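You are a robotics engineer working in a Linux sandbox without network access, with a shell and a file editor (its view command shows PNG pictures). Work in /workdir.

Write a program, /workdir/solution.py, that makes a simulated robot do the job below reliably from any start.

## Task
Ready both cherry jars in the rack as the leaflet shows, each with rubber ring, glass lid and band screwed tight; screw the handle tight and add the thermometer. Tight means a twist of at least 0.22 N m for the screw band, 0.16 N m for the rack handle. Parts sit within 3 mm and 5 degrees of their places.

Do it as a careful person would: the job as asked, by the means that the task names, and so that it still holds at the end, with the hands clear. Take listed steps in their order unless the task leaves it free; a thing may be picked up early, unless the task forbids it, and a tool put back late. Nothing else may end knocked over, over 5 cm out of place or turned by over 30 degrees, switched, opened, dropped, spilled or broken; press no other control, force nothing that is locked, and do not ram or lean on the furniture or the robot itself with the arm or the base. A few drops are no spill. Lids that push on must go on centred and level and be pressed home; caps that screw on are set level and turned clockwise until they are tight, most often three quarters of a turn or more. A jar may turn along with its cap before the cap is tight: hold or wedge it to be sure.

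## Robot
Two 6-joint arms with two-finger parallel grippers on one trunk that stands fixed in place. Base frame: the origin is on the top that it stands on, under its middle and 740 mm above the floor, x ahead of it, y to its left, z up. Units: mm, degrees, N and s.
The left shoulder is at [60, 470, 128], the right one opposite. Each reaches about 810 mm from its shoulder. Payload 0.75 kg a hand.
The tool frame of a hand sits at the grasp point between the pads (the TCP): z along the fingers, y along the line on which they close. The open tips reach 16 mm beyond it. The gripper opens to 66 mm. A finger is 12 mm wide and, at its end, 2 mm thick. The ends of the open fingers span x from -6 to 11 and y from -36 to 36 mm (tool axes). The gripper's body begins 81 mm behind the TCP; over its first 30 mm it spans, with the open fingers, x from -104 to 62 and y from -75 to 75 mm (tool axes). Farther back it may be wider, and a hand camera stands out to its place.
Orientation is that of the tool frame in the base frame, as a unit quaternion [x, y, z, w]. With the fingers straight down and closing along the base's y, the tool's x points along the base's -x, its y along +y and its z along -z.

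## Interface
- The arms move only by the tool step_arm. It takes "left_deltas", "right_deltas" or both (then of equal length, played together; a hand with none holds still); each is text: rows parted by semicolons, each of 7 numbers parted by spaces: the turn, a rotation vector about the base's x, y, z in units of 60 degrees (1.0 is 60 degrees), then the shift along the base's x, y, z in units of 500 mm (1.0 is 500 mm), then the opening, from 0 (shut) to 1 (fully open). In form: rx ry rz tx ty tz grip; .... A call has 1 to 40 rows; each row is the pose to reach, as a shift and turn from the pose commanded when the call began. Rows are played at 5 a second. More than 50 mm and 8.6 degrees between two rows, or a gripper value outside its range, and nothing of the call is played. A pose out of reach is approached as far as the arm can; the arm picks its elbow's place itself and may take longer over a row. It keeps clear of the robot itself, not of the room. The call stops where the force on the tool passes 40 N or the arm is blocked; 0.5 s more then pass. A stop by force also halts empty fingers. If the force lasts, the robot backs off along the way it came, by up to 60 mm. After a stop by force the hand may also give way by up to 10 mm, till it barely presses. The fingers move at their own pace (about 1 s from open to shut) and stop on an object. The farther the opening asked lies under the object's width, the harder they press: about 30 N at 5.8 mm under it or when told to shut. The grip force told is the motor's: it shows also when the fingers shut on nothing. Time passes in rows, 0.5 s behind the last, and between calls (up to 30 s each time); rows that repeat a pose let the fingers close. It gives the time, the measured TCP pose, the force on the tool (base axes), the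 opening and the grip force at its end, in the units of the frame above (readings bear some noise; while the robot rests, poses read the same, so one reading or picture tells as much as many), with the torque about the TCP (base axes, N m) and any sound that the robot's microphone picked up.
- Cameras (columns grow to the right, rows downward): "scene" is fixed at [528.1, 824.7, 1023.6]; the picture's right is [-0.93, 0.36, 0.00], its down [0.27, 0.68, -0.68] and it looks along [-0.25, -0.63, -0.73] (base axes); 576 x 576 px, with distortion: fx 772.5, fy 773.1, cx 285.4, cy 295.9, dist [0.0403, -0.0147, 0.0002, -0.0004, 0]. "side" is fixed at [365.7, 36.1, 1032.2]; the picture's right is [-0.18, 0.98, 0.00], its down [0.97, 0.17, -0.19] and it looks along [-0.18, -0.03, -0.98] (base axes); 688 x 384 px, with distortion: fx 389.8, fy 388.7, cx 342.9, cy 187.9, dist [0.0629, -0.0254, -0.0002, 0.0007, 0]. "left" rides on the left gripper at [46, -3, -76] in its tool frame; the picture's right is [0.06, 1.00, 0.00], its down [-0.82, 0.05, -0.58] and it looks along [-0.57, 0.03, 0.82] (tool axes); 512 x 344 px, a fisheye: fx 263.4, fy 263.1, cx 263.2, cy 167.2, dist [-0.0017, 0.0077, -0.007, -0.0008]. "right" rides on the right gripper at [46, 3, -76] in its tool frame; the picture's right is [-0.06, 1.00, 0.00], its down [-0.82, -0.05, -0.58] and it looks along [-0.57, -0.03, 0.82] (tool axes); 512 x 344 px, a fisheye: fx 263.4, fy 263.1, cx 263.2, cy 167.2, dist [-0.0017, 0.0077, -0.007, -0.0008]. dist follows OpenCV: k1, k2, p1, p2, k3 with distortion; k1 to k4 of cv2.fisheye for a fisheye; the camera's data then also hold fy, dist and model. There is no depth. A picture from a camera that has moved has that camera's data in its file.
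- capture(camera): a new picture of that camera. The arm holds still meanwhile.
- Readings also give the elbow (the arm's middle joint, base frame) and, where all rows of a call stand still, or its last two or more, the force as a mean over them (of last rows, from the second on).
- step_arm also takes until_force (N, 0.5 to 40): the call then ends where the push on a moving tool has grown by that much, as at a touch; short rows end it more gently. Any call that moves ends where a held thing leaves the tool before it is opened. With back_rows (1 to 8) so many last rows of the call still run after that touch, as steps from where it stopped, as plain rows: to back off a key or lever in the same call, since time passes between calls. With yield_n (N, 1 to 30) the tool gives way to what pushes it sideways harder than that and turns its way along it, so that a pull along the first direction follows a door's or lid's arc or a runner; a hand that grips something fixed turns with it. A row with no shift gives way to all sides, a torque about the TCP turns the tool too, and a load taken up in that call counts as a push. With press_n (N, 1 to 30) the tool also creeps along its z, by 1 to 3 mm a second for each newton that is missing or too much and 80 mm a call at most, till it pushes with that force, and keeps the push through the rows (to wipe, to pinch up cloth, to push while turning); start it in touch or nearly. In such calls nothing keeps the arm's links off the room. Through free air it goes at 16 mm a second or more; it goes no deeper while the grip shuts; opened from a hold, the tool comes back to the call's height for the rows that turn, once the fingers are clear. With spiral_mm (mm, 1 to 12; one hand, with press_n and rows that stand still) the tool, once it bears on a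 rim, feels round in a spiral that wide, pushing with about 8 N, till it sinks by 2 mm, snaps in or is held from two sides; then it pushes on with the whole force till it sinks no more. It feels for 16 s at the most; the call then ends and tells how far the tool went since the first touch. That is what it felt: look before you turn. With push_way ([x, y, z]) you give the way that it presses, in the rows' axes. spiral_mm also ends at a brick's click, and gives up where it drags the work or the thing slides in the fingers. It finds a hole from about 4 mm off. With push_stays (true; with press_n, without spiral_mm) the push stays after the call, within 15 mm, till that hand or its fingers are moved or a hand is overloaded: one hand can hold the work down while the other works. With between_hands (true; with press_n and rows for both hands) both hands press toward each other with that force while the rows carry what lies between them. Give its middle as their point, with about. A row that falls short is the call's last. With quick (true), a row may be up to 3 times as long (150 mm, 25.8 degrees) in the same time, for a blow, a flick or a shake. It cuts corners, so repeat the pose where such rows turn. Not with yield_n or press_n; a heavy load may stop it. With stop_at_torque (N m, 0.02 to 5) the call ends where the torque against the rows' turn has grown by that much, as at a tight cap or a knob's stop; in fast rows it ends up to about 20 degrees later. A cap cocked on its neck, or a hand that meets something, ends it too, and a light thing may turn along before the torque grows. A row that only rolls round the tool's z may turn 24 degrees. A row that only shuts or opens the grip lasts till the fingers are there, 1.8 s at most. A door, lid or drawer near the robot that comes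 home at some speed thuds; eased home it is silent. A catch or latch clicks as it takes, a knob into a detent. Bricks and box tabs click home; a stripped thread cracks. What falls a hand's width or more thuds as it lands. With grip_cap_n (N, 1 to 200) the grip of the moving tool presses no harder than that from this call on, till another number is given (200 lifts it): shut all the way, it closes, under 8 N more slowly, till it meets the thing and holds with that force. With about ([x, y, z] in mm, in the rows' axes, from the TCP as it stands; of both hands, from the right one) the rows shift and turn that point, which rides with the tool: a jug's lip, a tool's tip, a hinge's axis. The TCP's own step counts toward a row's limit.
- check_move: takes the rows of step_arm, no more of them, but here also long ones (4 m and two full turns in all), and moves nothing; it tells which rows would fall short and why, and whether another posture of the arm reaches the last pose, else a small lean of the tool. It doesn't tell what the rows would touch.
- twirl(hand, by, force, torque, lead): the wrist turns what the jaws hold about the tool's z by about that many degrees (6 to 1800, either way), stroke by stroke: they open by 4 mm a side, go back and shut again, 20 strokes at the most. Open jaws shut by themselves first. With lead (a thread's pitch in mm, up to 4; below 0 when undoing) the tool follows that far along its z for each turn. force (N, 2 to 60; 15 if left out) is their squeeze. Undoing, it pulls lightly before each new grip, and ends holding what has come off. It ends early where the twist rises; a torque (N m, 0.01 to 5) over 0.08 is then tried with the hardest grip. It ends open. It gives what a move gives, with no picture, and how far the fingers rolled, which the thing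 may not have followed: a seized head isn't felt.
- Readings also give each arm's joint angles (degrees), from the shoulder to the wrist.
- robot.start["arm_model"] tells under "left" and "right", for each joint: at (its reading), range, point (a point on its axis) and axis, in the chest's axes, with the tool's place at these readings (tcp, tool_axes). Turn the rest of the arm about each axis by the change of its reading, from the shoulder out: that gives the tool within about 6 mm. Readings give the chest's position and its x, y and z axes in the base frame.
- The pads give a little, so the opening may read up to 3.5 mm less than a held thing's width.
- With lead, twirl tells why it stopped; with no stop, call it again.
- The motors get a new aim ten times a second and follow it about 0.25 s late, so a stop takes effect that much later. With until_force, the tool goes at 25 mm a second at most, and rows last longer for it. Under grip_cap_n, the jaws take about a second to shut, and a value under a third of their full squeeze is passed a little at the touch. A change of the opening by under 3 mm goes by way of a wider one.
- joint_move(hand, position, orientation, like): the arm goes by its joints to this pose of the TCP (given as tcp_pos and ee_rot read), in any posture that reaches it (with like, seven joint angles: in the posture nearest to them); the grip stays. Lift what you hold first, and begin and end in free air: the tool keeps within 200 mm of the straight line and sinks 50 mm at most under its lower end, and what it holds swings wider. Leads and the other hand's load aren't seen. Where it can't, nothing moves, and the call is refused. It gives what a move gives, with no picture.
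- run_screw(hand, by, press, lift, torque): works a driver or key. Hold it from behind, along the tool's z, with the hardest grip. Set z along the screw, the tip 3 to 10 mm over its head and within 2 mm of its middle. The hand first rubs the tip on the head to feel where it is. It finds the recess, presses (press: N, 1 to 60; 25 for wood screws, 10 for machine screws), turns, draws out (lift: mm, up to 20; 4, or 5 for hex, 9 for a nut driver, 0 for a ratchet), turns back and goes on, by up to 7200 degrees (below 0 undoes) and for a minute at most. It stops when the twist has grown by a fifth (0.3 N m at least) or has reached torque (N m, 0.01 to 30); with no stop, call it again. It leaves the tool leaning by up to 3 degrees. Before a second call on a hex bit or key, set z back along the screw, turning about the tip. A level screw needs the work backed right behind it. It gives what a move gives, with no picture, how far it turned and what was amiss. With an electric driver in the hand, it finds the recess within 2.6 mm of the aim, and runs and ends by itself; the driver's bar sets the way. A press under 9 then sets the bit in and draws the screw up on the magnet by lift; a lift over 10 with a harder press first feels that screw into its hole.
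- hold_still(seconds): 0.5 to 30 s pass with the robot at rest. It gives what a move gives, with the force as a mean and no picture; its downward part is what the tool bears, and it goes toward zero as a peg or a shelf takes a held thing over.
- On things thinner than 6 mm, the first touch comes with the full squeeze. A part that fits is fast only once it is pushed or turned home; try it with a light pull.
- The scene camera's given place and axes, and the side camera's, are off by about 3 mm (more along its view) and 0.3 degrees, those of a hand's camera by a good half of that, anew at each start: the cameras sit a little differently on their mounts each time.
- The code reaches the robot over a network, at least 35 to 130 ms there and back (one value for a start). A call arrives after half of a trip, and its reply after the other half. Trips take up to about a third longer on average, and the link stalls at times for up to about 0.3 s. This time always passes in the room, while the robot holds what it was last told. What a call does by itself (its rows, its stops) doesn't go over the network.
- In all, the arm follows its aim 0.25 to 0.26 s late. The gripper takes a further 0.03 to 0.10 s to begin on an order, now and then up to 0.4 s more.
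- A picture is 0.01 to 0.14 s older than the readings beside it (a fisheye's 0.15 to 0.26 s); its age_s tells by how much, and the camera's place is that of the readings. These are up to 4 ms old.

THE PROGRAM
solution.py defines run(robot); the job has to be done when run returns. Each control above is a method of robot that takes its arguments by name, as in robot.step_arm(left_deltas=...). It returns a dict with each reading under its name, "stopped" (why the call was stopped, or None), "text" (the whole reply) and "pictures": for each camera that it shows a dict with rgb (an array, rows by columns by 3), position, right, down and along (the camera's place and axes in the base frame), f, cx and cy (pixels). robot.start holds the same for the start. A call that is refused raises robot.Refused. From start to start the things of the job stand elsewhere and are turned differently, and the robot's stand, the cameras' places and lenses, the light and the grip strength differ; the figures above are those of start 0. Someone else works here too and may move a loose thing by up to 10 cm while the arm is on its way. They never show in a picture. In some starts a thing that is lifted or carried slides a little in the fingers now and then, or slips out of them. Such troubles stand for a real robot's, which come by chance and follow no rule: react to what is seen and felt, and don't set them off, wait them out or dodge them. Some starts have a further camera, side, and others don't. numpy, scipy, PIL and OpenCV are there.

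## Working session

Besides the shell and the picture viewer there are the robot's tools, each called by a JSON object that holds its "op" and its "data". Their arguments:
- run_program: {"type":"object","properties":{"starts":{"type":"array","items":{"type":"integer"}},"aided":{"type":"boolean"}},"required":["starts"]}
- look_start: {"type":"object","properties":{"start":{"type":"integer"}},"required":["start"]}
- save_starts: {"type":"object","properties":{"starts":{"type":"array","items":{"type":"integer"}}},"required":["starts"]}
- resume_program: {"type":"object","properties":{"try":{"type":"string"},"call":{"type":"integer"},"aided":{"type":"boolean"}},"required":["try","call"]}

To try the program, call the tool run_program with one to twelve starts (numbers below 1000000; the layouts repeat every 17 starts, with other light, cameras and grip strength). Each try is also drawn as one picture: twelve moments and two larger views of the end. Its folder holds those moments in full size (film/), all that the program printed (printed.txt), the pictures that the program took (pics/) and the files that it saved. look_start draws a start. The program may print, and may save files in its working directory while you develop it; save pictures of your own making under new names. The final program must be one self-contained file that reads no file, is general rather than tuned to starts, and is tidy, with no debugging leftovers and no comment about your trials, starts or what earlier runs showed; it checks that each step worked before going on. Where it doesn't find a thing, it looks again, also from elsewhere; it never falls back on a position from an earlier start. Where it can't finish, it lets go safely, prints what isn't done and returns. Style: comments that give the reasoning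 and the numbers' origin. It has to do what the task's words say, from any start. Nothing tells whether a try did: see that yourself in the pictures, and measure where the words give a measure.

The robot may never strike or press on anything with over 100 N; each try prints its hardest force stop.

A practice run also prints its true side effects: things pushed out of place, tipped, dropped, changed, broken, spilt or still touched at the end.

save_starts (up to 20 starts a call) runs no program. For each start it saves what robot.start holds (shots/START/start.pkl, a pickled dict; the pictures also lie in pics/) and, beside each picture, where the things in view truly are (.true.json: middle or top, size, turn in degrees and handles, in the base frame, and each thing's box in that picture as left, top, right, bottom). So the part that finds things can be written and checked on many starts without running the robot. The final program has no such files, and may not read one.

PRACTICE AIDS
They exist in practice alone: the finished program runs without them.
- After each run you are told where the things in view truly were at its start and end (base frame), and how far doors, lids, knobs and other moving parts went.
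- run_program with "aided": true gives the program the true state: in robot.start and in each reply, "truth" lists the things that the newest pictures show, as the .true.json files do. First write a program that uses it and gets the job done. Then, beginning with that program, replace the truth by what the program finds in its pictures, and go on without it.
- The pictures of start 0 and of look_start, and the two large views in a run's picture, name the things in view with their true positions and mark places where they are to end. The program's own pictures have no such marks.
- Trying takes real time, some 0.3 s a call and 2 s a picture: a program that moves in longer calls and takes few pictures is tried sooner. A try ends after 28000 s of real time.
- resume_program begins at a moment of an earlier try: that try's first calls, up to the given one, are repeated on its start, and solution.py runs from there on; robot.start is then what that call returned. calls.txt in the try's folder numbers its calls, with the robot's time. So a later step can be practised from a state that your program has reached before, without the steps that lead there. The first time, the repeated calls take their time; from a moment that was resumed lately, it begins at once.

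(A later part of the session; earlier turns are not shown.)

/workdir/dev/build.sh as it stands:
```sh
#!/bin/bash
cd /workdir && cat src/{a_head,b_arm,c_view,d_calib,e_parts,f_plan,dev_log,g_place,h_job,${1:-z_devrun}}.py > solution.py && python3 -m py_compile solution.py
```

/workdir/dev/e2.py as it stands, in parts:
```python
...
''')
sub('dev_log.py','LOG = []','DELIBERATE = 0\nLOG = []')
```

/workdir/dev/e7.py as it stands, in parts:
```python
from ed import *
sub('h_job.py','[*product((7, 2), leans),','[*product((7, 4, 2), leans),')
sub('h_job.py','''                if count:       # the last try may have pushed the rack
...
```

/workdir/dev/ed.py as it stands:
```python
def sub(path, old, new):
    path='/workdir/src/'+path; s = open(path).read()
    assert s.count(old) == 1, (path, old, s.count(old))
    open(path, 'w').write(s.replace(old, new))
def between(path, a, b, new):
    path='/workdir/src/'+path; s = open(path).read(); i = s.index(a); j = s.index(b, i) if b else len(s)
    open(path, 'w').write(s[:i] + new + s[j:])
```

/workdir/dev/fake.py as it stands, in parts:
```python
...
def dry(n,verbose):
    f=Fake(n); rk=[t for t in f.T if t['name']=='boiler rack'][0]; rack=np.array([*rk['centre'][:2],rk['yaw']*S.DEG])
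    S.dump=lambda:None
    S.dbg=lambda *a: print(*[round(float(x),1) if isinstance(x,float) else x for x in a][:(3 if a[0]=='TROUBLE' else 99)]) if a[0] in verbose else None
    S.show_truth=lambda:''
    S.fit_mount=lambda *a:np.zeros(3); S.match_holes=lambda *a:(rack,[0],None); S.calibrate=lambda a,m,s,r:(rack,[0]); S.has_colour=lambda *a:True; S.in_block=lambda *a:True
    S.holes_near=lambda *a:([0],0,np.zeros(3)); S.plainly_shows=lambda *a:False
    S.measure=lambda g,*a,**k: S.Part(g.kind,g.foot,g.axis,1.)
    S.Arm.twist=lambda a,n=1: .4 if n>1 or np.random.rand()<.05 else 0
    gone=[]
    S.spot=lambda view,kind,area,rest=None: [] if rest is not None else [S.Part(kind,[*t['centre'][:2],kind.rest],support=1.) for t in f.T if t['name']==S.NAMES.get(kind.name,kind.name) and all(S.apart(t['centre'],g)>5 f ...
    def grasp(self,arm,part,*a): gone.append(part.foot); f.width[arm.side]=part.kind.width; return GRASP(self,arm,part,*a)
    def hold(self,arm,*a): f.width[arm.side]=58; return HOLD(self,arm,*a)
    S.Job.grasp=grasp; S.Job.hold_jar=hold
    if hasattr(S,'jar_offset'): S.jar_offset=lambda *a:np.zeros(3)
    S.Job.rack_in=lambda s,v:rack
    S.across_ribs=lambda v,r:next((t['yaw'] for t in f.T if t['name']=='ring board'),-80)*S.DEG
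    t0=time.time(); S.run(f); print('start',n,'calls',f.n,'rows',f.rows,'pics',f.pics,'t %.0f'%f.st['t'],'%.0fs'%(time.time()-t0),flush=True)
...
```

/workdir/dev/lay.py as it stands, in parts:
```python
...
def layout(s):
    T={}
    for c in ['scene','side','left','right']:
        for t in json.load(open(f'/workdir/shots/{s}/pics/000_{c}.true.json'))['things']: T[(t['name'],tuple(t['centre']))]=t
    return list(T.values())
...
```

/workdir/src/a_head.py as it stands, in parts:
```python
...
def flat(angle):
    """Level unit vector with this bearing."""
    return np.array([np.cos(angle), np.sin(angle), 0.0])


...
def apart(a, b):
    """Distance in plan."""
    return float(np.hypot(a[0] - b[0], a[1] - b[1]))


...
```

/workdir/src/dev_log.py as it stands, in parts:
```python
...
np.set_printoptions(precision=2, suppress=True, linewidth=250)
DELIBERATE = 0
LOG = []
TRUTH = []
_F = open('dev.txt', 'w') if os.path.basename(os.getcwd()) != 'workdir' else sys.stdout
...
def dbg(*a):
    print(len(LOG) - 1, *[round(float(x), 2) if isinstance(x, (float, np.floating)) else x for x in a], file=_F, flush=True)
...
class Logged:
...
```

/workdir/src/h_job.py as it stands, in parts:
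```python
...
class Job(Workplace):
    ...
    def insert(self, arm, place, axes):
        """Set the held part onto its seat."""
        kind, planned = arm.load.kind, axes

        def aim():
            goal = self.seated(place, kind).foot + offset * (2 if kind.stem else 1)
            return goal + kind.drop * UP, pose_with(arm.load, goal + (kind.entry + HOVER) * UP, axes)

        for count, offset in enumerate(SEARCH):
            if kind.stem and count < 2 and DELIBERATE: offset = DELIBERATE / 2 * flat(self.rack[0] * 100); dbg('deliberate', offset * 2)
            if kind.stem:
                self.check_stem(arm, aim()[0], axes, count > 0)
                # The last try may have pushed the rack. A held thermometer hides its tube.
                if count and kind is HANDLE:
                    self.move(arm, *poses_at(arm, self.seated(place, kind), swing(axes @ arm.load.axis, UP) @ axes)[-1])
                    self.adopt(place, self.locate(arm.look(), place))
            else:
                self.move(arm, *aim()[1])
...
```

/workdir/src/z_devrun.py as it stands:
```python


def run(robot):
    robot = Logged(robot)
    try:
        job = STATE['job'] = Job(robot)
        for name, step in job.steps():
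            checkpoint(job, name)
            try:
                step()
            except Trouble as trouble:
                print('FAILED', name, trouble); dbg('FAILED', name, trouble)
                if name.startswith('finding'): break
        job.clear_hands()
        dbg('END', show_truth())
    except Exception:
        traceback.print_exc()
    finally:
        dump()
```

```bash
cd /workdir && cat dev/s2.py | head -30; grep -e "slipped out" -e "left the tool" -e "leaves the" runs/0[12]*_start*/dev.txt | cut -c1-150 | head -30; grep -h TEXT runs/02*_start*/dev.txt | cut -d' ' -f2- | cut -c1-90 | sed 's/[0-9.]\+/N/g' | sort | uniq -c | sort -rn | head -12
```

```text
import sys,re; sys.path.insert(0,'/workdir/dev')
from lib import *
for f in sorted(glob.glob('/workdir/runs/0[12][0-9]*/dev.txt')):
    L=open(f).read().split('\n'); hits=[(int(l.split()[0]),l) for l in L if 'TROUBLE' in l and ('left the tool' in l or 'slipped' in l)]
    if not hits: continue
    LOG,arms=load(f.split('/')[3])
    for i,l in hits:
        pk=[x for x in L if re.match(r'\d+ (pick|gripped)',x) and int(x.split()[0])<=i][-2:]
        g=int(pk[1].split()[0]); side='left' if 'left arm' in l else 'right'
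        print(f.split('/')[3],i,pk[0].split('[')[0],'gripped at',g,l[l.find('stopped in'):][:18],[(j,len(list(LOG[j][1].values())[0].split(';')),np.round(np.array(LOG[j][2][side+'_tcp_pos'])-LOG[g][2][side+'_tcp_pos']).tolist(),round(LOG[j][2]['t']-LOG[g][2]['t'],1)) for j in range(g+1,i+1) if LOG[j][0]=='step_arm'])
runs/015_start9/dev.txt:312 TEXT stopped in row 10 (right hand): the held thing left the tool; the commanded pose is now the measured one ['stopped in
runs/015_start9/dev.txt:312 TROUBLE the right arm was stopped: stopped in row 10 (right hand): the held thing left the tool; the commanded pose is now
runs/020_start13/dev.txt:146 TEXT stopped in row 7 (right hand): the held thing left the tool; the commanded pose is now the measured one ['stopped in
runs/020_start13/dev.txt:146 TROUBLE the right arm was stopped: stopped in row 7 (right hand): the held thing left the tool; the commanded pose is now
runs/020_start7/dev.txt:331 TEXT stopped in row 8 (left hand): the held thing left the tool; the commanded pose is now the measured one ['stopped in r
runs/020_start7/dev.txt:331 TROUBLE the left arm was stopped: stopped in row 8 (left hand): the held thing left the tool; the commanded pose is now th
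runs/023_start23/dev.txt:181 TEXT stopped in row 3 (right hand): the held thing left the tool; the commanded pose is now the measured one ['stopped in
runs/023_start23/dev.txt:181 TROUBLE the right arm was stopped: stopped in row 3 (right hand): the held thing left the tool; the commanded pose is now
runs/023_start29/dev.txt:126 TEXT stopped in row 11 (left hand): the held thing left the tool; the commanded pose is now the measured one ['stopped in
runs/023_start29/dev.txt:126 TROUBLE the left arm was stopped: stopped in row 11 (left hand): the held thing left the tool; the commanded pose is now 
runs/023_start41/dev.txt:728 TEXT stopped in row 1 (left hand): the held thing left the tool; the commanded pose is now the measured one ['stopped in 
runs/023_start41/dev.txt:728 TROUBLE the left arm was stopped: stopped in row 1 (left hand): the held thing left the tool; the commanded pose is now t
    299 TEXT None ["left hand out of reach, approached as far as the arm can: row N (row N: the ar
      3 TEXT stopped in row N (left hand): it sank and bears again, or is held from two sides; the
      2 TEXT stopped in row N (right hand): the held thing left the tool; the commanded pose is no
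      2 TEXT stopped in row N (right hand): it sank and bears again, or is held from two sides; th
      2 TEXT stopped in row N (left hand): the held thing left the tool; the commanded pose is now
      2 TEXT None ['the left tool went since the first touch: [N, -N, -N]']
      1 TEXT stopped in row N (left hand): the held thing left the tool; the commanded pose is no
      1 TEXT None ['the left tool went since the first touch: [-N, -N, -N]']
      1 TEXT None ['heard: crash, thud']
```

```bash
cd /workdir && timeout 500 python3 dev/s2.py | cut -c1-260; grep "out of reach" runs/024*/dev.txt | cut -c1-260 | awk -F: '{c[$1]++; if(c[$1]<3) print}' | head -8;  grep -c "out of reach" runs/02[34]*/dev.txt
```

```text
015_start9 312 293 pick glass lid  gripped at 310 stopped in row 10  [(311, 5, [-1.0, 1.0, 24.0], 1.6), (312, 10, [-6.0, 0.0, 131.0], 4.9)]
020_start13 146 130 pick jar  gripped at 143 stopped in row 7 ( [(144, 5, [1.0, 0.0, 24.0], 1.6), (145, 3, [1.0, 0.0, 44.0], 2.9), (146, 20, [-2.0, 46.0, 40.0], 4.9)]
020_start7 331 314 pick glass lid  gripped at 329 stopped in row 8 ( [(330, 5, [0.0, -0.0, 26.0], 1.6), (331, 9, [2.0, -2.0, 105.0], 3.9)]
023_start23 181 165 pick jar  gripped at 178 stopped in row 3 ( [(179, 5, [-0.0, -0.0, 23.0], 1.6), (180, 3, [-1.0, -0.0, 45.0], 2.9), (181, 11, [-0.0, 8.0, 42.0], 4.1)]
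023_start29 126 109 pick jar  gripped at 123 stopped in row 11  [(124, 5, [-1.0, 1.0, 22.0], 1.6), (125, 3, [-1.0, 1.0, 42.0], 4.1), (126, 11, [76.0, -59.0, 40.0], 6.7)]
023_start41 728 711 pick rack handle  gripped at 726 stopped in row 1 ( [(727, 8, [0.0, -0.0, 47.0], 2.2), (728, 2, [1.0, -0.0, 49.0], 3.6)]
runs/023_start18/dev.txt:0
runs/023_start22/dev.txt:0
runs/023_start23/dev.txt:0
runs/023_start25/dev.txt:0
runs/023_start29/dev.txt:0
runs/023_start30/dev.txt:0
runs/023_start41/dev.txt:0
runs/023_start45/dev.txt:0
runs/024_start35/dev.txt:0
runs/024_start46/dev.txt:0
runs/024_start47/dev.txt:0
runs/024_start49/dev.txt:0
runs/024_start58/dev.txt:0
runs/024_start59/dev.txt:0
runs/024_start62/dev.txt:0
runs/024_start75/dev.txt:0
```

```bash
cd /workdir && python3 - <<'E'
import sys; sys.path.insert(0,'dev')
from ed import *
from lay import layout
c=[[t for t in layout(n) if t['name']=='boiler rack'][0]['centre'][:2] for n in (5,6)]
print(c)
sub('h_job.py',"if kind.stem and count < 2 and DELIBERATE: offset = DELIBERATE / 2 * flat(self.rack[0] * 100); dbg('deliberate', offset * 2)","if kind.stem and DELIBERATE: offset = offset + DELIBERATE / 2 * flat(2.0 + kind.radius); dbg('deliberate', offset * 2)")
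sub('z_devrun.py',"    robot = Logged(robot)\n","    global DELIBERATE\n    robot = Logged(robot)\n    DELIBERATE = 3.5 * any(t['name'] == 'boiler rack' and apart(t['centre'], c) < 3 for t in TRUTH for c in DELIBERATE_AT)\n")
sub('dev_log.py',"DELIBERATE = 0\n","DELIBERATE = 0\nDELIBERATE_AT = %r\n"%c)
E
dev/build.sh && (OMP_NUM_THREADS=1 python3 dev/fake.py 'TROUBLE,FAILED,=====' 7 > /tmp/f1.txt 2>&1 & OMP_NUM_THREADS=1 python3 dev/fake.py 'TROUBLE,FAILED,=====' 15 > /tmp/f2.txt 2>&1; wait); cat /tmp/f1.txt /tmp/f2.txt
```

```text
[[160.0, 5.0], [135.0, 9.0]]
===== jar first cup right 78.1 0.0
===== jar second cup right 75.8 0.0
===== rubber ring first cup right 78.1 0.0
===== rubber ring second cup right 75.8 0.0
===== glass lid second cup right 75.8 8.0
===== glass lid first cup left -78.1 0.0
===== screw band second cup right 75.8 4.0
===== screw band first cup left -78.1 0.0
===== rack handle stud left -74.3 6.0
===== thermometer tube left -196.0 -18.0
start 7 calls 672 rows 3403 pics 104 t 1117 68s
===== jar first cup right 72.6 0.0
===== jar second cup right 76.7 0.0
===== rubber ring first cup right 72.6 0.0
===== rubber ring second cup right 76.7 0.0
===== glass lid second cup left -81.4 10.0
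===== glass lid first cup left -71.8 0.0
===== screw band second cup left -81.4 12.0
===== screw band first cup left -71.8 0.0
===== rack handle stud left -77.0 2.0
===== thermometer tube left -211.7 -12.0
start 15 calls 589 rows 3086 pics 99 t 1000 63s
```

{"op": "run_program", "data": {"starts": [66,92,38,37,39,40,31,36], "aided": true}}

```text
start 66: the program ran to its end; ended at 1514 s after 1038 calls; force stops 0; side effects: none; picture: runs/025_start66/film.png
truly, at the start (base frame, mm): boiler rack middle [179.0, -45.0, 22.0], turned 61.0 degrees; open jar of cherries middle [-1.0, -230.0, 53.0], turned 82.0 degrees; rubber ring middle [285.0, -332.0, 18.0], turned 88.0 degrees; glass lid middle [276.0, 123.0, 6.0], turned 75.0 degrees; open jar of cherries middle [130.0, -248.0, 53.0], turned 57.0 degrees; rubber ring middle [288.0, -252.0, 18.0], turned 88.0 degrees; glass lid middle [245.0, 210.0, 6.0], turned 66.0 degrees; bottling thermometer middle [-7.0, 261.0, 82.0], turned 109.0 degrees; screw band middle [176.0, 133.0, 14.0], turned 82.0 degrees; screw band middle [108.0, 236.0, 14.0], turned 99.0 degrees; rack handle middle [19.0, 186.0, 88.0], turned 109.0 degrees; ring board middle [287.0, -292.0, 8.0], turned 88.0 degrees; handle holder middle [6.0, 223.0, 20.0], turned 109.0 degrees
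truly, at the end (base frame, mm): boiler rack middle [177.0, -43.0, 22.0], turned 57.0 degrees; open jar of cherries middle [142.0, -98.0, 61.0], turned 50.0 degrees; rubber ring middle [212.0, 11.0, 106.0], turned 149.0 degrees; glass lid middle [212.0, 11.0, 114.0], turned 78.0 degrees; open jar of cherries middle [212.0, 11.0, 61.0], turned 56.0 degrees; rubber ring middle [142.0, -99.0, 106.0], turned 132.0 degrees; glass lid middle [142.0, -99.0, 114.0], turned 33.0 degrees; bottling thermometer middle [213.0, -67.0, 84.0], turned 4.0 degrees; screw band middle [212.0, 11.0, 108.0], turned -150.0 degrees; screw band middle [142.0, -98.0, 108.0], turned -79.0 degrees; rack handle middle [177.0, -43.0, 94.0], turned 123.0 degrees; ring board middle [286.0, -292.0, 8.0], turned 88.0 degrees; handle holder middle [6.0, 223.0, 20.0], turned 109.0 degrees

start 92: the program ran to its end; ended at 1443 s after 942 calls; force stops 0; side effects: none; picture: runs/025_start92/film.png
truly, at the start (base frame, mm): boiler rack middle [152.0, -67.0, 22.0], turned 84.0 degrees; open jar of cherries middle [20.0, -201.0, 53.0], turned 72.0 degrees; rubber ring middle [266.0, -377.0, 18.0], turned 112.0 degrees; glass lid middle [261.0, 91.0, 6.0], turned 100.0 degrees; open jar of cherries middle [128.0, -258.0, 53.0], turned 108.0 degrees; rubber ring middle [236.0, -303.0, 18.0], turned 112.0 degrees; glass lid middle [245.0, 198.0, 6.0], turned 67.0 degrees; bottling thermometer middle [27.0, 258.0, 82.0], turned 109.0 degrees; screw band middle [179.0, 106.0, 14.0], turned 81.0 degrees; screw band middle [140.0, 201.0, 14.0], turned 94.0 degrees; rack handle middle [52.0, 183.0, 88.0], turned 109.0 degrees; ring board middle [251.0, -340.0, 8.0], turned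 112.0 degrees; handle holder middle [39.0, 220.0, 20.0], turned 109.0 degrees
truly, at the end (base frame, mm): boiler rack middle [152.0, -73.0, 22.0], turned 83.0 degrees; open jar of cherries middle [160.0, -8.0, 61.0], turned 54.0 degrees; rubber ring middle [160.0, -8.0, 106.0], turned 166.0 degrees; glass lid middle [144.0, -139.0, 114.0], turned 135.0 degrees; open jar of cherries middle [144.0, -139.0, 61.0], turned 122.0 degrees; rubber ring middle [145.0, -139.0, 106.0], turned 144.0 degrees; glass lid middle [160.0, -8.0, 114.0], turned 45.0 degrees; bottling thermometer middle [195.0, -78.0, 84.0], turned -111.0 degrees; screw band middle [144.0, -139.0, 110.0], turned 73.0 degrees; screw band middle [160.0, -8.0, 108.0], turned -145.0 degrees; rack handle middle [152.0, -73.0, 94.0], turned 127.0 degrees; ring board middle [251.0, -340.0, 8.0], turned 112.0 degrees; handle holder middle [39.0, 220.0, 20.0], turned 109.0 degrees

start 38: the program ran to its end; ended at 1342 s after 931 calls; force stops 0; side effects: none; picture: runs/025_start38/film.png
truly, at the start (base frame, mm): boiler rack middle [213.0, -14.0, 22.0], turned 76.0 degrees; open jar of cherries middle [153.0, -211.0, 53.0], turned 96.0 degrees; rubber ring middle [321.0, -305.0, 18.0], turned 83.0 degrees; glass lid middle [282.0, 187.0, 6.0], turned 73.0 degrees; open jar of cherries middle [35.0, -176.0, 53.0], turned 84.0 degrees; rubber ring middle [331.0, -226.0, 18.0], turned 83.0 degrees; glass lid middle [282.0, 274.0, 6.0], turned 80.0 degrees; bottling thermometer middle [36.0, 211.0, 82.0], turned 70.0 degrees; screw band middle [152.0, 177.0, 14.0], turned 94.0 degrees; screw band middle [153.0, 269.0, 14.0], turned 95.0 degrees; rack handle middle [8.0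, 136.0, 88.0], turned 70.0 degrees; ring board middle [326.0, -265.0, 8.0], turned 83.0 degrees; handle holder middle [22.0, 173.0, 20.0], turned 70.0 degrees
truly, at the end (base frame, mm): boiler rack middle [213.0, -13.0, 22.0], turned 75.0 degrees; open jar of cherries middle [197.0, -77.0, 61.0], turned 96.0 degrees; rubber ring middle [230.0, 51.0, 106.0], turned 107.0 degrees; glass lid middle [197.0, -77.0, 114.0], turned 46.0 degrees; open jar of cherries middle [230.0, 51.0, 61.0], turned 42.0 degrees; rubber ring middle [197.0, -77.0, 106.0], turned 130.0 degrees; glass lid middle [230.0, 51.0, 114.0], turned 27.0 degrees; bottling thermometer middle [36.0, 211.0, 82.0], turned 70.0 degrees; screw band middle [230.0, 51.0, 108.0], turned -103.0 degrees; screw band middle [197.0, -77.0, 108.0], turned -107.0 degrees; rack handle middle [290.0, 30.0, 16.0], turned 131.0 degrees; handle holder middle [22.0, 174.0, 20.0], turned 70.0 degrees; ring board middle [326.0, -266.0, 8.0], turned 83.0 degrees; leaflet middle [-181.0, 18.0, 133.0], turned 85.0 degrees
FAILED handle onto its stud the rack handle has been moved
Traceback (most recent call last):
  File "solution.py", line 1817, in run
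    step()
    ~~~~^^
  File "solution.py", line 1804, in <lambda>
    ("handle tight", lambda: self.tighten(self.stud)),
                             ~~~~~~~~~~~~^^^^^^^^^^^
  File "solution.py", line 1771, in tighten
    holder, cup, axes, screwer, stroke = self.plan_hold(place)
                                         ~~~~~~~~~~~~~~^^^^^^^
  File "solution.py", line 1697, in plan_hold
    merit, room, stroke = self.stroke_for(screwer, part, np.vstack([cloud, arm_shell(holder, p, axes, 58)]))
                          ~~~~~~~~~~~~~~~^^^^^^^^^^^^^^^^^^^^^^^^^^^^^^^^^^^^^^^^^^^^^^^^^^^^^^^^^^^^^^^^^^^
  File "solution.py", line 1671, in stroke_for
    poses = [[pose_over(arm, part, axes, height) for height in (-6, 12)] for axes in way]
              ~~~~~~~~~^^^^^^^^^^^^^^^^^^^^^^^^^
  File "solution.py", line 1381, in pose_over
    return arm.raised(part.at(part.kind.waist) - axes @ part.kind.pinch + last * UP, axes, height - last)
                                                 ~~~~~^~~~~~~~~~~~~~~~~
ValueError: matmul: Input operand 1 does not have enough dimensions (has 0, gufunc core with signature (n?,k),(k,m?)->(n?,m?) requires 1)

start 37: the program ran to its end; ended at 1290 s after 911 calls; force stops 0; side effects: none; picture: runs/025_start37/film.png
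truly, at the start (base frame, mm): boiler rack middle [184.0, -26.0, 22.0], turned 88.0 degrees; open jar of cherries middle [61.0, -210.0, 53.0], turned 117.0 degrees; rubber ring middle [327.0, -300.0, 18.0], turned 99.0 degrees; glass lid middle [260.0, 167.0, 6.0], turned 97.0 degrees; open jar of cherries middle [148.0, -209.0, 53.0], turned 89.0 degrees; rubber ring middle [314.0, -221.0, 18.0], turned 99.0 degrees; glass lid middle [325.0, 283.0, 6.0], turned 54.0 degrees; bottling thermometer middle [16.0, 203.0, 82.0], turned 117.0 degrees; screw band middle [184.0, 165.0, 14.0], turned 90.0 degrees; screw band middle [195.0, 319.0, 14.0], turned 66.0 degrees; rack handle middle [52.0, 132.0, 88.0], turned 117.0 degrees; ring board middle [321.0, -261.0, 8.0], turned 99.0 degrees; handle holder middle [34.0, 167.0, 20.0], turned 117.0 degrees
truly, at the end (base frame, mm): boiler rack middle [184.0, -28.0, 22.0], turned 87.0 degrees; open jar of cherries middle [188.0, 38.0, 61.0], turned 62.0 degrees; rubber ring middle [188.0, 38.0, 106.0], turned 168.0 degrees; glass lid middle [181.0, -95.0, 114.0], turned 47.0 degrees; open jar of cherries middle [181.0, -95.0, 61.0], turned 87.0 degrees; glass lid middle [188.0, 38.0, 114.0], turned 14.0 degrees; bottling thermometer middle [16.0, 203.0, 82.0], turned 117.0 degrees; screw band middle [188.0, 38.0, 108.0], turned -126.0 degrees; screw band middle [181.0, -95.0, 108.0], turned -154.0 degrees; rack handle middle [190.0, -55.0, 93.0], turned 79.0 degrees; handle holder middle [34.0, 167.0, 20.0], turned 117.0 degrees; ring board middle [320.0, -261.0, 8.0], turned 99.0 degrees; leaflet middle [-193.0, 3.0, 133.0], turned 90.0 degrees
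FAILED handle onto its stud the rack handle has been moved
Traceback (most recent call last):
  File "solution.py", line 1817, in run
    step()
    ~~~~^^
  File "solution.py", line 1804, in <lambda>
    ("handle tight", lambda: self.tighten(self.stud)),
                             ~~~~~~~~~~~~^^^^^^^^^^^
  File "solution.py", line 1771, in tighten
    holder, cup, axes, screwer, stroke = self.plan_hold(place)
                                         ~~~~~~~~~~~~~~^^^^^^^
  File "solution.py", line 1697, in plan_hold
    merit, room, stroke = self.stroke_for(screwer, part, np.vstack([cloud, arm_shell(holder, p, axes, 58)]))
                          ~~~~~~~~~~~~~~~^^^^^^^^^^^^^^^^^^^^^^^^^^^^^^^^^^^^^^^^^^^^^^^^^^^^^^^^^^^^^^^^^^^
  File "solution.py", line 1671, in stroke_for
    poses = [[pose_over(arm, part, axes, height) for height in (-6, 12)] for axes in way]
              ~~~~~~~~~^^^^^^^^^^^^^^^^^^^^^^^^^
  File "solution.py", line 1381, in pose_over
    return arm.raised(part.at(part.kind.waist) - axes @ part.kind.pinch + last * UP, axes, height - last)
                                                 ~~~~~^~~~~~~~~~~~~~~~~
ValueError: matmul: Input operand 1 does not have enough dimensions (has 0, gufunc core with signature (n?,k),(k,m?)->(n?,m?) requires 1)

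start 39: the program ran to its end; ended at 1760 s after 1158 calls; force stops 0; side effects: none; picture: runs/025_start39/film.png
truly, at the start (base frame, mm): boiler rack middle [160.0, 5.0, 22.0], turned -73.0 degrees; open jar of cherries middle [176.0, 193.0, 53.0], turned -68.0 degrees; rubber ring middle [60.0, 273.0, 18.0], turned -124.0 degrees; glass lid middle [19.0, -178.0, 6.0], turned -104.0 degrees; open jar of cherries middle [246.0, 305.0, 53.0], turned -89.0 degrees; rubber ring middle [16.0, 207.0, 18.0], turned -124.0 degrees; glass lid middle [7.0, -317.0, 6.0], turned -98.0 degrees; bottling thermometer middle [217.0, -295.0, 82.0], turned -103.0 degrees; screw band middle [114.0, -185.0, 14.0], turned -80.0 degrees; screw band middle [105.0, -271.0, 14.0], turned -93.0 degrees; rack handle middle [235.0, -217.0, 88.0], turned -103.0 degrees; leaflet middle [474.0, -104.0, 133.0], turned -91.0 degrees; handle holder middle [226.0, -256.0, 20.0], turned -103.0 degrees; ring board middle [38.0, 240.0, 8.0], turned -124.0 degrees
truly, at the end (base frame, mm): boiler rack middle [160.0, 2.0, 22.0], turned -73.0 degrees; open jar of cherries middle [141.0, 65.0, 61.0], turned -84.0 degrees; rubber ring middle [141.0, 65.0, 106.0], turned -142.0 degrees; glass lid middle [178.0, -60.0, 114.0], turned -127.0 degrees; open jar of cherries middle [179.0, -60.0, 61.0], turned -127.0 degrees; rubber ring middle [178.0, -60.0, 106.0], turned -137.0 degrees; glass lid middle [140.0, 65.0, 114.0], turned -132.0 degrees; bottling thermometer middle [119.0, -10.0, 84.0], turned -137.0 degrees; screw band middle [179.0, -60.0, 108.0], turned 64.0 degrees; screw band middle [141.0, 65.0, 108.0], turned 80.0 degrees; rack handle middle [160.0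, 2.0, 94.0], turned -76.0 degrees; handle holder middle [226.0, -256.0, 20.0], turned -103.0 degrees; star anise jar middle [533.0, -535.0, 55.0], turned -102.0 degrees; ring board middle [38.0, 241.0, 8.0], turned -124.0 degrees; pectin jar middle [545.0, -635.0, 55.0], turned -82.0 degrees; leaflet middle [474.0, -104.0, 133.0], turned -91.0 degrees

start 40: the program ran to its end; ended at 1656 s after 1133 calls; force stops 0; side effects: none; picture: runs/025_start40/film.png
truly, at the start (base frame, mm): boiler rack middle [135.0, 9.0, 22.0], turned 80.0 degrees; open jar of cherries middle [115.0, -174.0, 53.0], turned 68.0 degrees; rubber ring middle [293.0, -219.0, 18.0], turned 98.0 degrees; glass lid middle [308.0, 43.0, 6.0], turned 66.0 degrees; open jar of cherries middle [132.0, -336.0, 53.0], turned 109.0 degrees; rubber ring middle [282.0, -140.0, 18.0], turned 98.0 degrees; glass lid middle [336.0, 235.0, 6.0], turned 86.0 degrees; bottling thermometer middle [74.0, 287.0, 82.0], turned 105.0 degrees; screw band middle [178.0, 188.0, 14.0], turned 86.0 degrees; screw band middle [247.0, 278.0, 14.0], turned 106.0 degrees; rack handle middle [95.0, 210.0, 88.0], turned 105.0 degrees; ring board middle [287.0, -179.0, 8.0], turned 98.0 degrees; handle holder middle [85.0, 248.0, 20.0], turned 105.0 degrees
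truly, at the end (base frame, mm): boiler rack middle [135.0, 13.0, 22.0], turned 74.0 degrees; open jar of cherries middle [117.0, -52.0, 61.0], turned 64.0 degrees; rubber ring middle [154.0, 75.0, 106.0], turned 39.0 degrees; glass lid middle [154.0, 75.0, 114.0], turned 47.0 degrees; open jar of cherries middle [155.0, 76.0, 61.0], turned 25.0 degrees; rubber ring middle [117.0, -52.0, 106.0], turned 135.0 degrees; glass lid middle [117.0, -52.0, 114.0], turned 35.0 degrees; bottling thermometer middle [176.0, 1.0, 84.0], turned 1.0 degrees; screw band middle [155.0, 76.0, 108.0], turned 158.0 degrees; screw band middle [117.0, -52.0, 108.0], turned -127.0 degrees; rack handle middle [135.0, 13.0, 94.0], turned 108.0 degrees; handle holder middle [84.0, 248.0, 20.0], turned 105.0 degrees; ring board middle [287.0, -180.0, 8.0], turned 98.0 degrees

start 31: the program ran to its end; ended at 1575 s after 1029 calls; force stops 0; side effects: none; picture: runs/025_start31/film.png
truly, at the start (base frame, mm): boiler rack middle [211.0, 12.0, 22.0], turned 60.0 degrees; open jar of cherries middle [102.0, -197.0, 53.0], turned 80.0 degrees; rubber ring middle [271.0, -283.0, 18.0], turned 104.0 degrees; glass lid middle [298.0, 190.0, 6.0], turned 99.0 degrees; open jar of cherries middle [27.0, -309.0, 53.0], turned 74.0 degrees; rubber ring middle [251.0, -205.0, 18.0], turned 104.0 degrees; glass lid middle [309.0, 285.0, 6.0], turned 96.0 degrees; bottling thermometer middle [13.0, 220.0, 82.0], turned 109.0 degrees; screw band middle [150.0, 183.0, 14.0], turned 98.0 degrees; screw band middle [140.0, 268.0, 14.0], turned 89.0 degrees; rack handle middle [38.0, 144.0, 88.0], turned 109.0 degrees; ring board middle [261.0, -244.0, 8.0], turned 104.0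 degrees; handle holder middle [26.0, 182.0, 20.0], turned 109.0 degrees
truly, at the end (base frame, mm): boiler rack middle [206.0, 17.0, 22.0], turned 51.0 degrees; open jar of cherries middle [249.0, 69.0, 61.0], turned 70.0 degrees; rubber ring middle [249.0, 69.0, 106.0], turned 150.0 degrees; glass lid middle [165.0, -34.0, 114.0], turned 67.0 degrees; open jar of cherries middle [166.0, -33.0, 61.0], turned 36.0 degrees; glass lid middle [249.0, 70.0, 114.0], turned 68.0 degrees; bottling thermometer middle [241.0, -10.0, 84.0], turned -6.0 degrees; screw band middle [249.0, 69.0, 108.0], turned -63.0 degrees; screw band middle [166.0, -33.0, 108.0], turned 145.0 degrees; rack handle middle [206.0, 17.0, 94.0], turned 108.0 degrees; ring board middle [261.0, -244.0, 8.0], turned 104.0 degrees; handle holder middle [26.0, 182.0, 20.0], turned 109.0 degrees

start 36: the program ran to its end; ended at 1535 s after 1023 calls; force stops 0; side effects: none; picture: runs/025_start36/film.png
truly, at the start (base frame, mm): boiler rack middle [186.0, -18.0, 22.0], turned 91.0 degrees; open jar of cherries middle [92.0, -213.0, 53.0], turned 92.0 degrees; rubber ring middle [280.0, -291.0, 18.0], turned 71.0 degrees; glass lid middle [324.0, 61.0, 6.0], turned 115.0 degrees; open jar of cherries middle [181.0, -301.0, 53.0], turned 117.0 degrees; rubber ring middle [306.0, -215.0, 18.0], turned 71.0 degrees; glass lid middle [343.0, 183.0, 6.0], turned 65.0 degrees; bottling thermometer middle [61.0, 310.0, 82.0], turned 72.0 degrees; screw band middle [158.0, 179.0, 14.0], turned 86.0 degrees; screw band middle [242.0, 204.0, 14.0], turned 119.0 degrees; rack handle middle [37.0, 234.0, 88.0], turned 72.0 degrees; ring board middle [293.0, -253.0, 8.0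], turned 71.0 degrees; handle holder middle [49.0, 272.0, 20.0], turned 72.0 degrees
truly, at the end (base frame, mm): boiler rack middle [189.0, -23.0, 22.0], turned 90.0 degrees; open jar of cherries middle [189.0, -90.0, 61.0], turned 79.0 degrees; rubber ring middle [190.0, 42.0, 106.0], turned 157.0 degrees; glass lid middle [188.0, -90.0, 114.0], turned 92.0 degrees; open jar of cherries middle [190.0, 42.0, 61.0], turned 140.0 degrees; rubber ring middle [189.0, -91.0, 106.0], turned 132.0 degrees; glass lid middle [190.0, 42.0, 114.0], turned 36.0 degrees; bottling thermometer middle [232.0, -22.0, 84.0], turned -20.0 degrees; screw band middle [189.0, -90.0, 108.0], turned -144.0 degrees; screw band middle [190.0, 42.0, 108.0], turned 159.0 degrees; rack handle middle [189.0, -23.0, 94.0], turned 96.0 degrees; ring board middle [293.0, -254.0, 8.0], turned 71.0 degrees; handle holder middle [49.0, 272.0, 20.0], turned 72.0 degrees
```

```bash
cd /workdir && for s in 38 37; do echo "--- $s"; awk '/##### handle onto/{p=1} p' runs/025_start$s/dev.txt | grep -v -e '  wind' | cut -c1-190 | head -52; done
```

```text
--- 38
763 ##### handle onto its stud t 1103.1
763 ===== rack handle stud left -72.67 0.0
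771 locate tube [ 1.73 -3.7   0.37] 0.75 None
771 locate stud [-0.45 -0.97  0.  ] 0.65
771 pick rack handle [ 12.82 168.78  10.52] heading -100
775 TROUBLE the rack handle has been moved r rack [213, -14, 22] y75.0 t0 | erries [197, -78, 61] y96.0 t0 | r ring [230, 51, 106] y107.0 t0 | ss lid [197, -78, 114] y46.0 t0 | erries [230, 
778 ===== rack handle stud left -72.69 0.0
782 locate tube [0.19 0.72 0.26] 0.9 None
782 locate stud [-0.12  0.03  0.  ] 0.27
782 pick rack handle [  4.14 133.92   1.28] heading -50
789 close [  4.36 134.49   2.97] [ 0.52 -0.2  -0.04] 0.9 ('off', array([-3.6, -1.5, -3.5]), [6.0, 169.0], 'tilt', 0)
790    lower [-1.49  0.32  7.87] [ 0.3 -1.3  2.3] [ 1.    1.    1.    1.   -1.    1.12]
791    lower [-0.5   0.36  4.1 ] [0.1 0.9 3.2] [ 0.67  1.    0.84  1.25 -0.87  1.05]
792    lower [-0.31  0.17  1.83] [0.3 0.4 2.9] [ 0.76  1.    1.07  0.66 -1.68  1.08]
793    lower [-0.48  0.06 -0.01] [0.  0.3 3.6] [ 0.64  1.    1.03  0.05 -1.52  1.07]
795 gripped 30.5 [-0.25 -0.49 -0.82] turn [-0.15 -0.24 -0.7 ]
801 in hand [  1.12   2.19 153.66] [-0.3   2.19 -0.53] top [-0.41 -0.08 -0.51] tilt 0.98 0.79 ('off', array([-3.6, -1. , -1.5]), [31.0, 194.0], 'tilt', 0)
804    lower [-0.43  1.36 20.98] [  4.2 -12.7   2.6] [-1.   -1.    1.    1.   -1.   -0.93]
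805    lower [ 0.57 -0.59 19.45] [  3.5 -11.4   2.4] [-0.83 -0.95  1.62  1.15 -1.56 -0.88]
806    lower [ 0.51  0.1  14.56] [  4.5 -12.6   2.1] [-0.58 -0.92  0.88  1.23 -0.11 -0.8 ]
807    lower [ 0.43 -0.17 12.79] [  4.  -13.2   3.1] [-0.64 -0.88  1.08  1.61 -0.4  -0.43]
808    lower [0.4  0.32 9.49] [  4.2 -12.3   2.7] [-0.6  -0.84  0.54  2.    0.52 -0.79]
809    lower [ 0.55 -0.57  8.27] [  3.8 -12.7   3.2] [-0.74 -0.78  0.82  2.    0.51 -0.83]
810    lower [ 0.26 -0.78  7.86] [  3.5 -12.4   2.6] [-0.66 -0.67  1.22  1.47 -0.55 -0.81]
811    lower [-1.7  -1.22  3.95] [  1.7 -12.9   3.6] [-1.64 -0.49 -0.02  0.76  1.8  -0.56]
812    lower [-1.93 -0.98  3.86] [  1.8 -11.1   2.2] [-1.28 -0.4   0.89 -0.   -0.73  0.08]
813    lower [-1.58 -2.13  3.88] [  1.5 -11.    6.6] [-1.23 -0.14  1.1  -0.1  -0.76  0.1 ]
814    lower [-1.24 -2.88  3.86] [  1.7 -10.1   8.7] [-1.18  0.21  0.94 -0.06 -0.4   0.12]
815 inserted rack handle [-1.24 -2.87  3.93] [-0.8  0.7 -1.6] ([214.0, -13.0, 99.0], [17.0, 180.0], 0, 47.0)
817 in hand [  1.14   2.11 153.52] [ 0.02 -0.08 -0.13] top [ 0.02 -0.08 -0.13] tilt 1.2 0.91 ('off', array([-4. , -2.4, -0.9]), [17.0, 180.0], 'tilt', 0)
817 highest -0.09 [-1.11 -3.02  4.08] r rack [213, -13, 22] y75.0 t0 | erries [197, -77, 61] y96.0 t0 | r ring [230, 51, 106] y107.0 t0 | ss lid [197, -77, 114] y46.0 t0 | erries [230, 51, 6
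824 SITS rack handle [-0.57 -1.46 -0.96] tilt 0.0 0.12 True ('off', array([-79.4, -45.6,  81.5]), [-6.0, 37.0], 'tilt', 90)
824 TROUBLE the rack handle has fallen off r rack [213, -13, 22] y75.0 t0 | erries [197, -77, 61] y96.0 t0 | r ring [230, 51, 106] y107.0 t0 | ss lid [197, -77, 114] y46.0 t0 | erries [230, 
842 ===== rack handle stud left -72.65 0.0
846 locate tube [-0.52  0.74  0.29] 0.94 None
846 locate stud [ 0.18 -0.24 -0.  ] 0.67
846 pick rack handle [ 12.3  168.02   9.15] heading -100
850 TROUBLE the rack handle has been moved r rack [213, -13, 22] y75.0 t0 | erries [197, -77, 61] y96.0 t0 | r ring [230, 51, 106] y107.0 t0 | ss lid [197, -77, 114] y46.0 t0 | erries [230, 
868 ===== rack handle stud left -72.67 0.0
872 locate tube [0.22 0.18 0.19] 1.0 None
872 locate stud [-0.13  0.03 -0.  ] 0.4
872 pick rack handle [ 12.74 168.54   9.72] heading -100
876 TROUBLE the rack handle has been moved r rack [213, -13, 22] y75.0 t0 | erries [197, -77, 61] y96.0 t0 | r ring [230, 51, 106] y107.0 t0 | ss lid [197, -77, 114] y46.0 t0 | erries [230, 
894 ===== rack handle stud left -72.64 0.0
898 locate tube [-0.5  -0.45  0.3 ] 0.77 None
898 locate stud [-0.04  0.19 -0.  ] 0.31
898 pick rack handle [ 12.83 168.65  10.94] heading -100
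902 TROUBLE the rack handle has been moved r rack [213, -13, 22] y75.0 t0 | erries [197, -77, 61] y96.0 t0 | r ring [230, 51, 106] y107.0 t0 | ss lid [197, -77, 114] y46.0 t0 | erries [230, 
920 ===== rack handle stud left -72.71 0.0
924 locate tube [0.14 0.33 0.24] 0.94 None
924 locate stud [0.29 0.09 0.  ] 0.5
924 pick rack handle [ 11.99 168.41   9.54] heading -100
--- 37
728 ##### handle onto its stud t 1035.0
728 ===== rack handle stud left -75.9 0.0
734 locate tube [-0.36  1.65  0.35] 0.92 None
734 locate stud [-0.1   0.05  0.  ] 0.44
734 pick rack handle [ 57.05 128.75   3.66] heading -80
741 close [ 54.05 129.9    4.51] [0.13 0.14 0.21] 1.0 ('off', array([ 2. , -2.1, -2. ]), [6.0, 169.0], 'tilt', 0)
742    lower [-0.1  -0.82  8.56] [ 0.  -0.8  3.7] [ 1.    1.    1.    0.91 -1.    2.26]
743    lower [-0.18  0.33  4.61] [ 0.3 -1.9  3.5] [0.95 1.15 0.49 0.67 0.02 2.  ]
744    lower [-0.2   0.54  2.66] [ 0.3 -1.5  1.7] [ 0.84  1.28  0.58  0.53 -0.81  2.  ]
745    lower [-0.48 -0.35 -0.25] [-0.5 -1.3  3.2] [ 0.76  1.09  0.78 -0.2  -0.89  2.  ]
747 gripped 30.4 [-0.69 -0.4  -0.91] turn [-0.17  0.12 -0.35]
754 in hand [  1.23   1.82 153.28] [ 0.05  1.82 -0.81] top [ 0.1  -0.47 -0.79] tilt 0.8 0.89 ('off', array([ 1.7, -2.7, -0.3]), [30.0, 194.0], 'tilt', 1)
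758    lower [ 0.15  2.09 19.41] [  3.3 -16.5   4. ] [-1.   -1.    1.    1.42 -1.   -0.72]
759    lower [ 0.17  1.88 16.57] [  3.1 -13.9   3.7] [-0.69 -0.79  0.26  1.47 -0.85 -1.05]
760    lower [ 0.77  1.58 13.18] [  4.5 -15.3   3. ] [-0.27 -0.73 -0.16  1.94 -0.77 -1.22]
761    lower [-0.01  0.56 13.38] [  3.  -11.7   2. ] [-0.18 -0.7  -0.1   1.61 -1.13 -1.12]
762    lower [ 0.66 -1.31 13.44] [  3.4 -13.4   2.9] [-0.13 -0.63  0.65  1.86 -1.57 -0.95]
763    lower [0.11 0.66 9.62] [  4.  -15.2   2.5] [-0.17 -0.62 -0.82  2.    0.79 -1.12]
764    lower [ 0.43 -0.47  8.86] [  4.1 -14.5   2.8] [-0.13 -0.58 -0.31  1.97  0.56 -1.11]
765    lower [0.03 0.34 4.33] [  2.8 -15.5   2.9] [-0.25 -0.48 -1.52  1.97  2.   -1.15]
766    lower [ 0.12 -0.51  4.45] [  2.4 -13.5   2.7] [-0.32 -0.42 -0.42  1.94  0.14 -1.01]
767    lower [-0.06 -0.8   4.23] [ 1.7 -3.8 -1. ] [-0.07 -0.22 -0.11  1.24 -0.76 -1.23]
768    lower [ 0.1  -1.96  4.19] [  3.3 -12.8   7.4] [ 0.07 -0.03  0.32  0.86 -1.15 -1.2 ]
769 inserted rack handle [ 0.17 -1.91  4.22] [  3.1 -12.6   4.1] ([185.0, -28.0, 99.0], [17.0, 181.0], 1, 122.0)
771 in hand [  1.22   1.82 153.27] [-0.01  0.01 -0.01] top [-0.    0.01 -0.01] tilt 0.49 0.91 ('off', array([ 0.8, -2.8, -0.7]), [17.0, 181.0], 'tilt', 1)
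771 highest -0.11 [-0.04 -1.92  4.26] r rack [184, -28, 22] y87.0 t0 | erries [188, 38, 61] y62.0 t0 | r ring [188, 38, 106] y168.0 t0 | ss lid [181, -95, 114] y47.0 t0 | erries [181, -95, 6
778 SITS rack handle [-3.56  2.13 -0.55] tilt 0.0 0.15 True ('off', array([-8.3, 27.8,  4.9]), [10.0, 177.0], 'tilt', 21)
778 TROUBLE the rack handle has fallen off r rack [184, -28, 22] y87.0 t0 | erries [188, 38, 61] y62.0 t0 | r ring [188, 38, 106] y168.0 t0 | ss lid [181, -95, 114] y47.0 t0 | erries [181, -
796 ===== rack handle stud left -75.9 0.0
800 locate tube [-0.09 -0.07  0.23] 1.0 None
800 locate stud [-0.13 -1.38  0.  ] 0.44
800 pick rack handle [ -0.14 163.88   8.46] heading -100
804 TROUBLE the rack handle has been moved r rack [184, -28, 22] y87.0 t0 | erries [188, 38, 61] y62.0 t0 | r ring [188, 38, 106] y168.0 t0 | ss lid [181, -95, 114] y47.0 t0 | erries [181, -
822 ===== rack handle stud left -75.97 0.0
826 locate tube [0.63 1.31 0.31] 0.94 None
826 locate stud [ 0.56 -0.76 -0.  ] 0.5
826 pick rack handle [ -0.74 164.33   8.04] heading -100
830 TROUBLE the rack handle has been moved r rack [184, -28, 22] y87.0 t0 | erries [188, 38, 61] y62.0 t0 | r ring [188, 38, 106] y168.0 t0 | ss lid [181, -95, 114] y47.0 t0 | erries [181, -
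848 ===== rack handle stud left -75.82 0.0
852 locate tube [-0.53  0.92  0.29] 0.83 None
852 locate stud [ 0.07 -1.29  0.  ] 0.48
852 pick rack handle [ -0.59 164.     8.  ] heading -100
856 TROUBLE the rack handle has been moved r rack [184, -28, 22] y87.0 t0 | erries [188, 38, 61] y62.0 t0 | r ring [188, 38, 106] y168.0 t0 | ss lid [181, -95, 114] y47.0 t0 | erries [181, -
874 ===== rack handle stud left -75.88 0.0
878 locate tube [-0.58  0.94  0.09] 0.94 None
878 locate stud [ 0.52 -0.71 -0.  ] 0.4
878 pick rack handle [ -0.85 164.72   8.41] heading -100
882 TROUBLE the rack handle has been moved r rack [184, -28, 22] y87.0 t0 | erries [188, 38, 61] y62.0 t0 | r ring [188, 38, 106] y168.0 t0 | ss lid [181, -95, 114] y47.0 t0 | erries [181, -
900 ===== rack handle stud left -75.92 0.0
904 locate tube [0.53 0.19 0.28] 0.9 None
904 locate stud [ 0.53 -0.95  0.  ] 0.5
904 pick rack handle [ -0.15 164.79   8.97] heading -100
```

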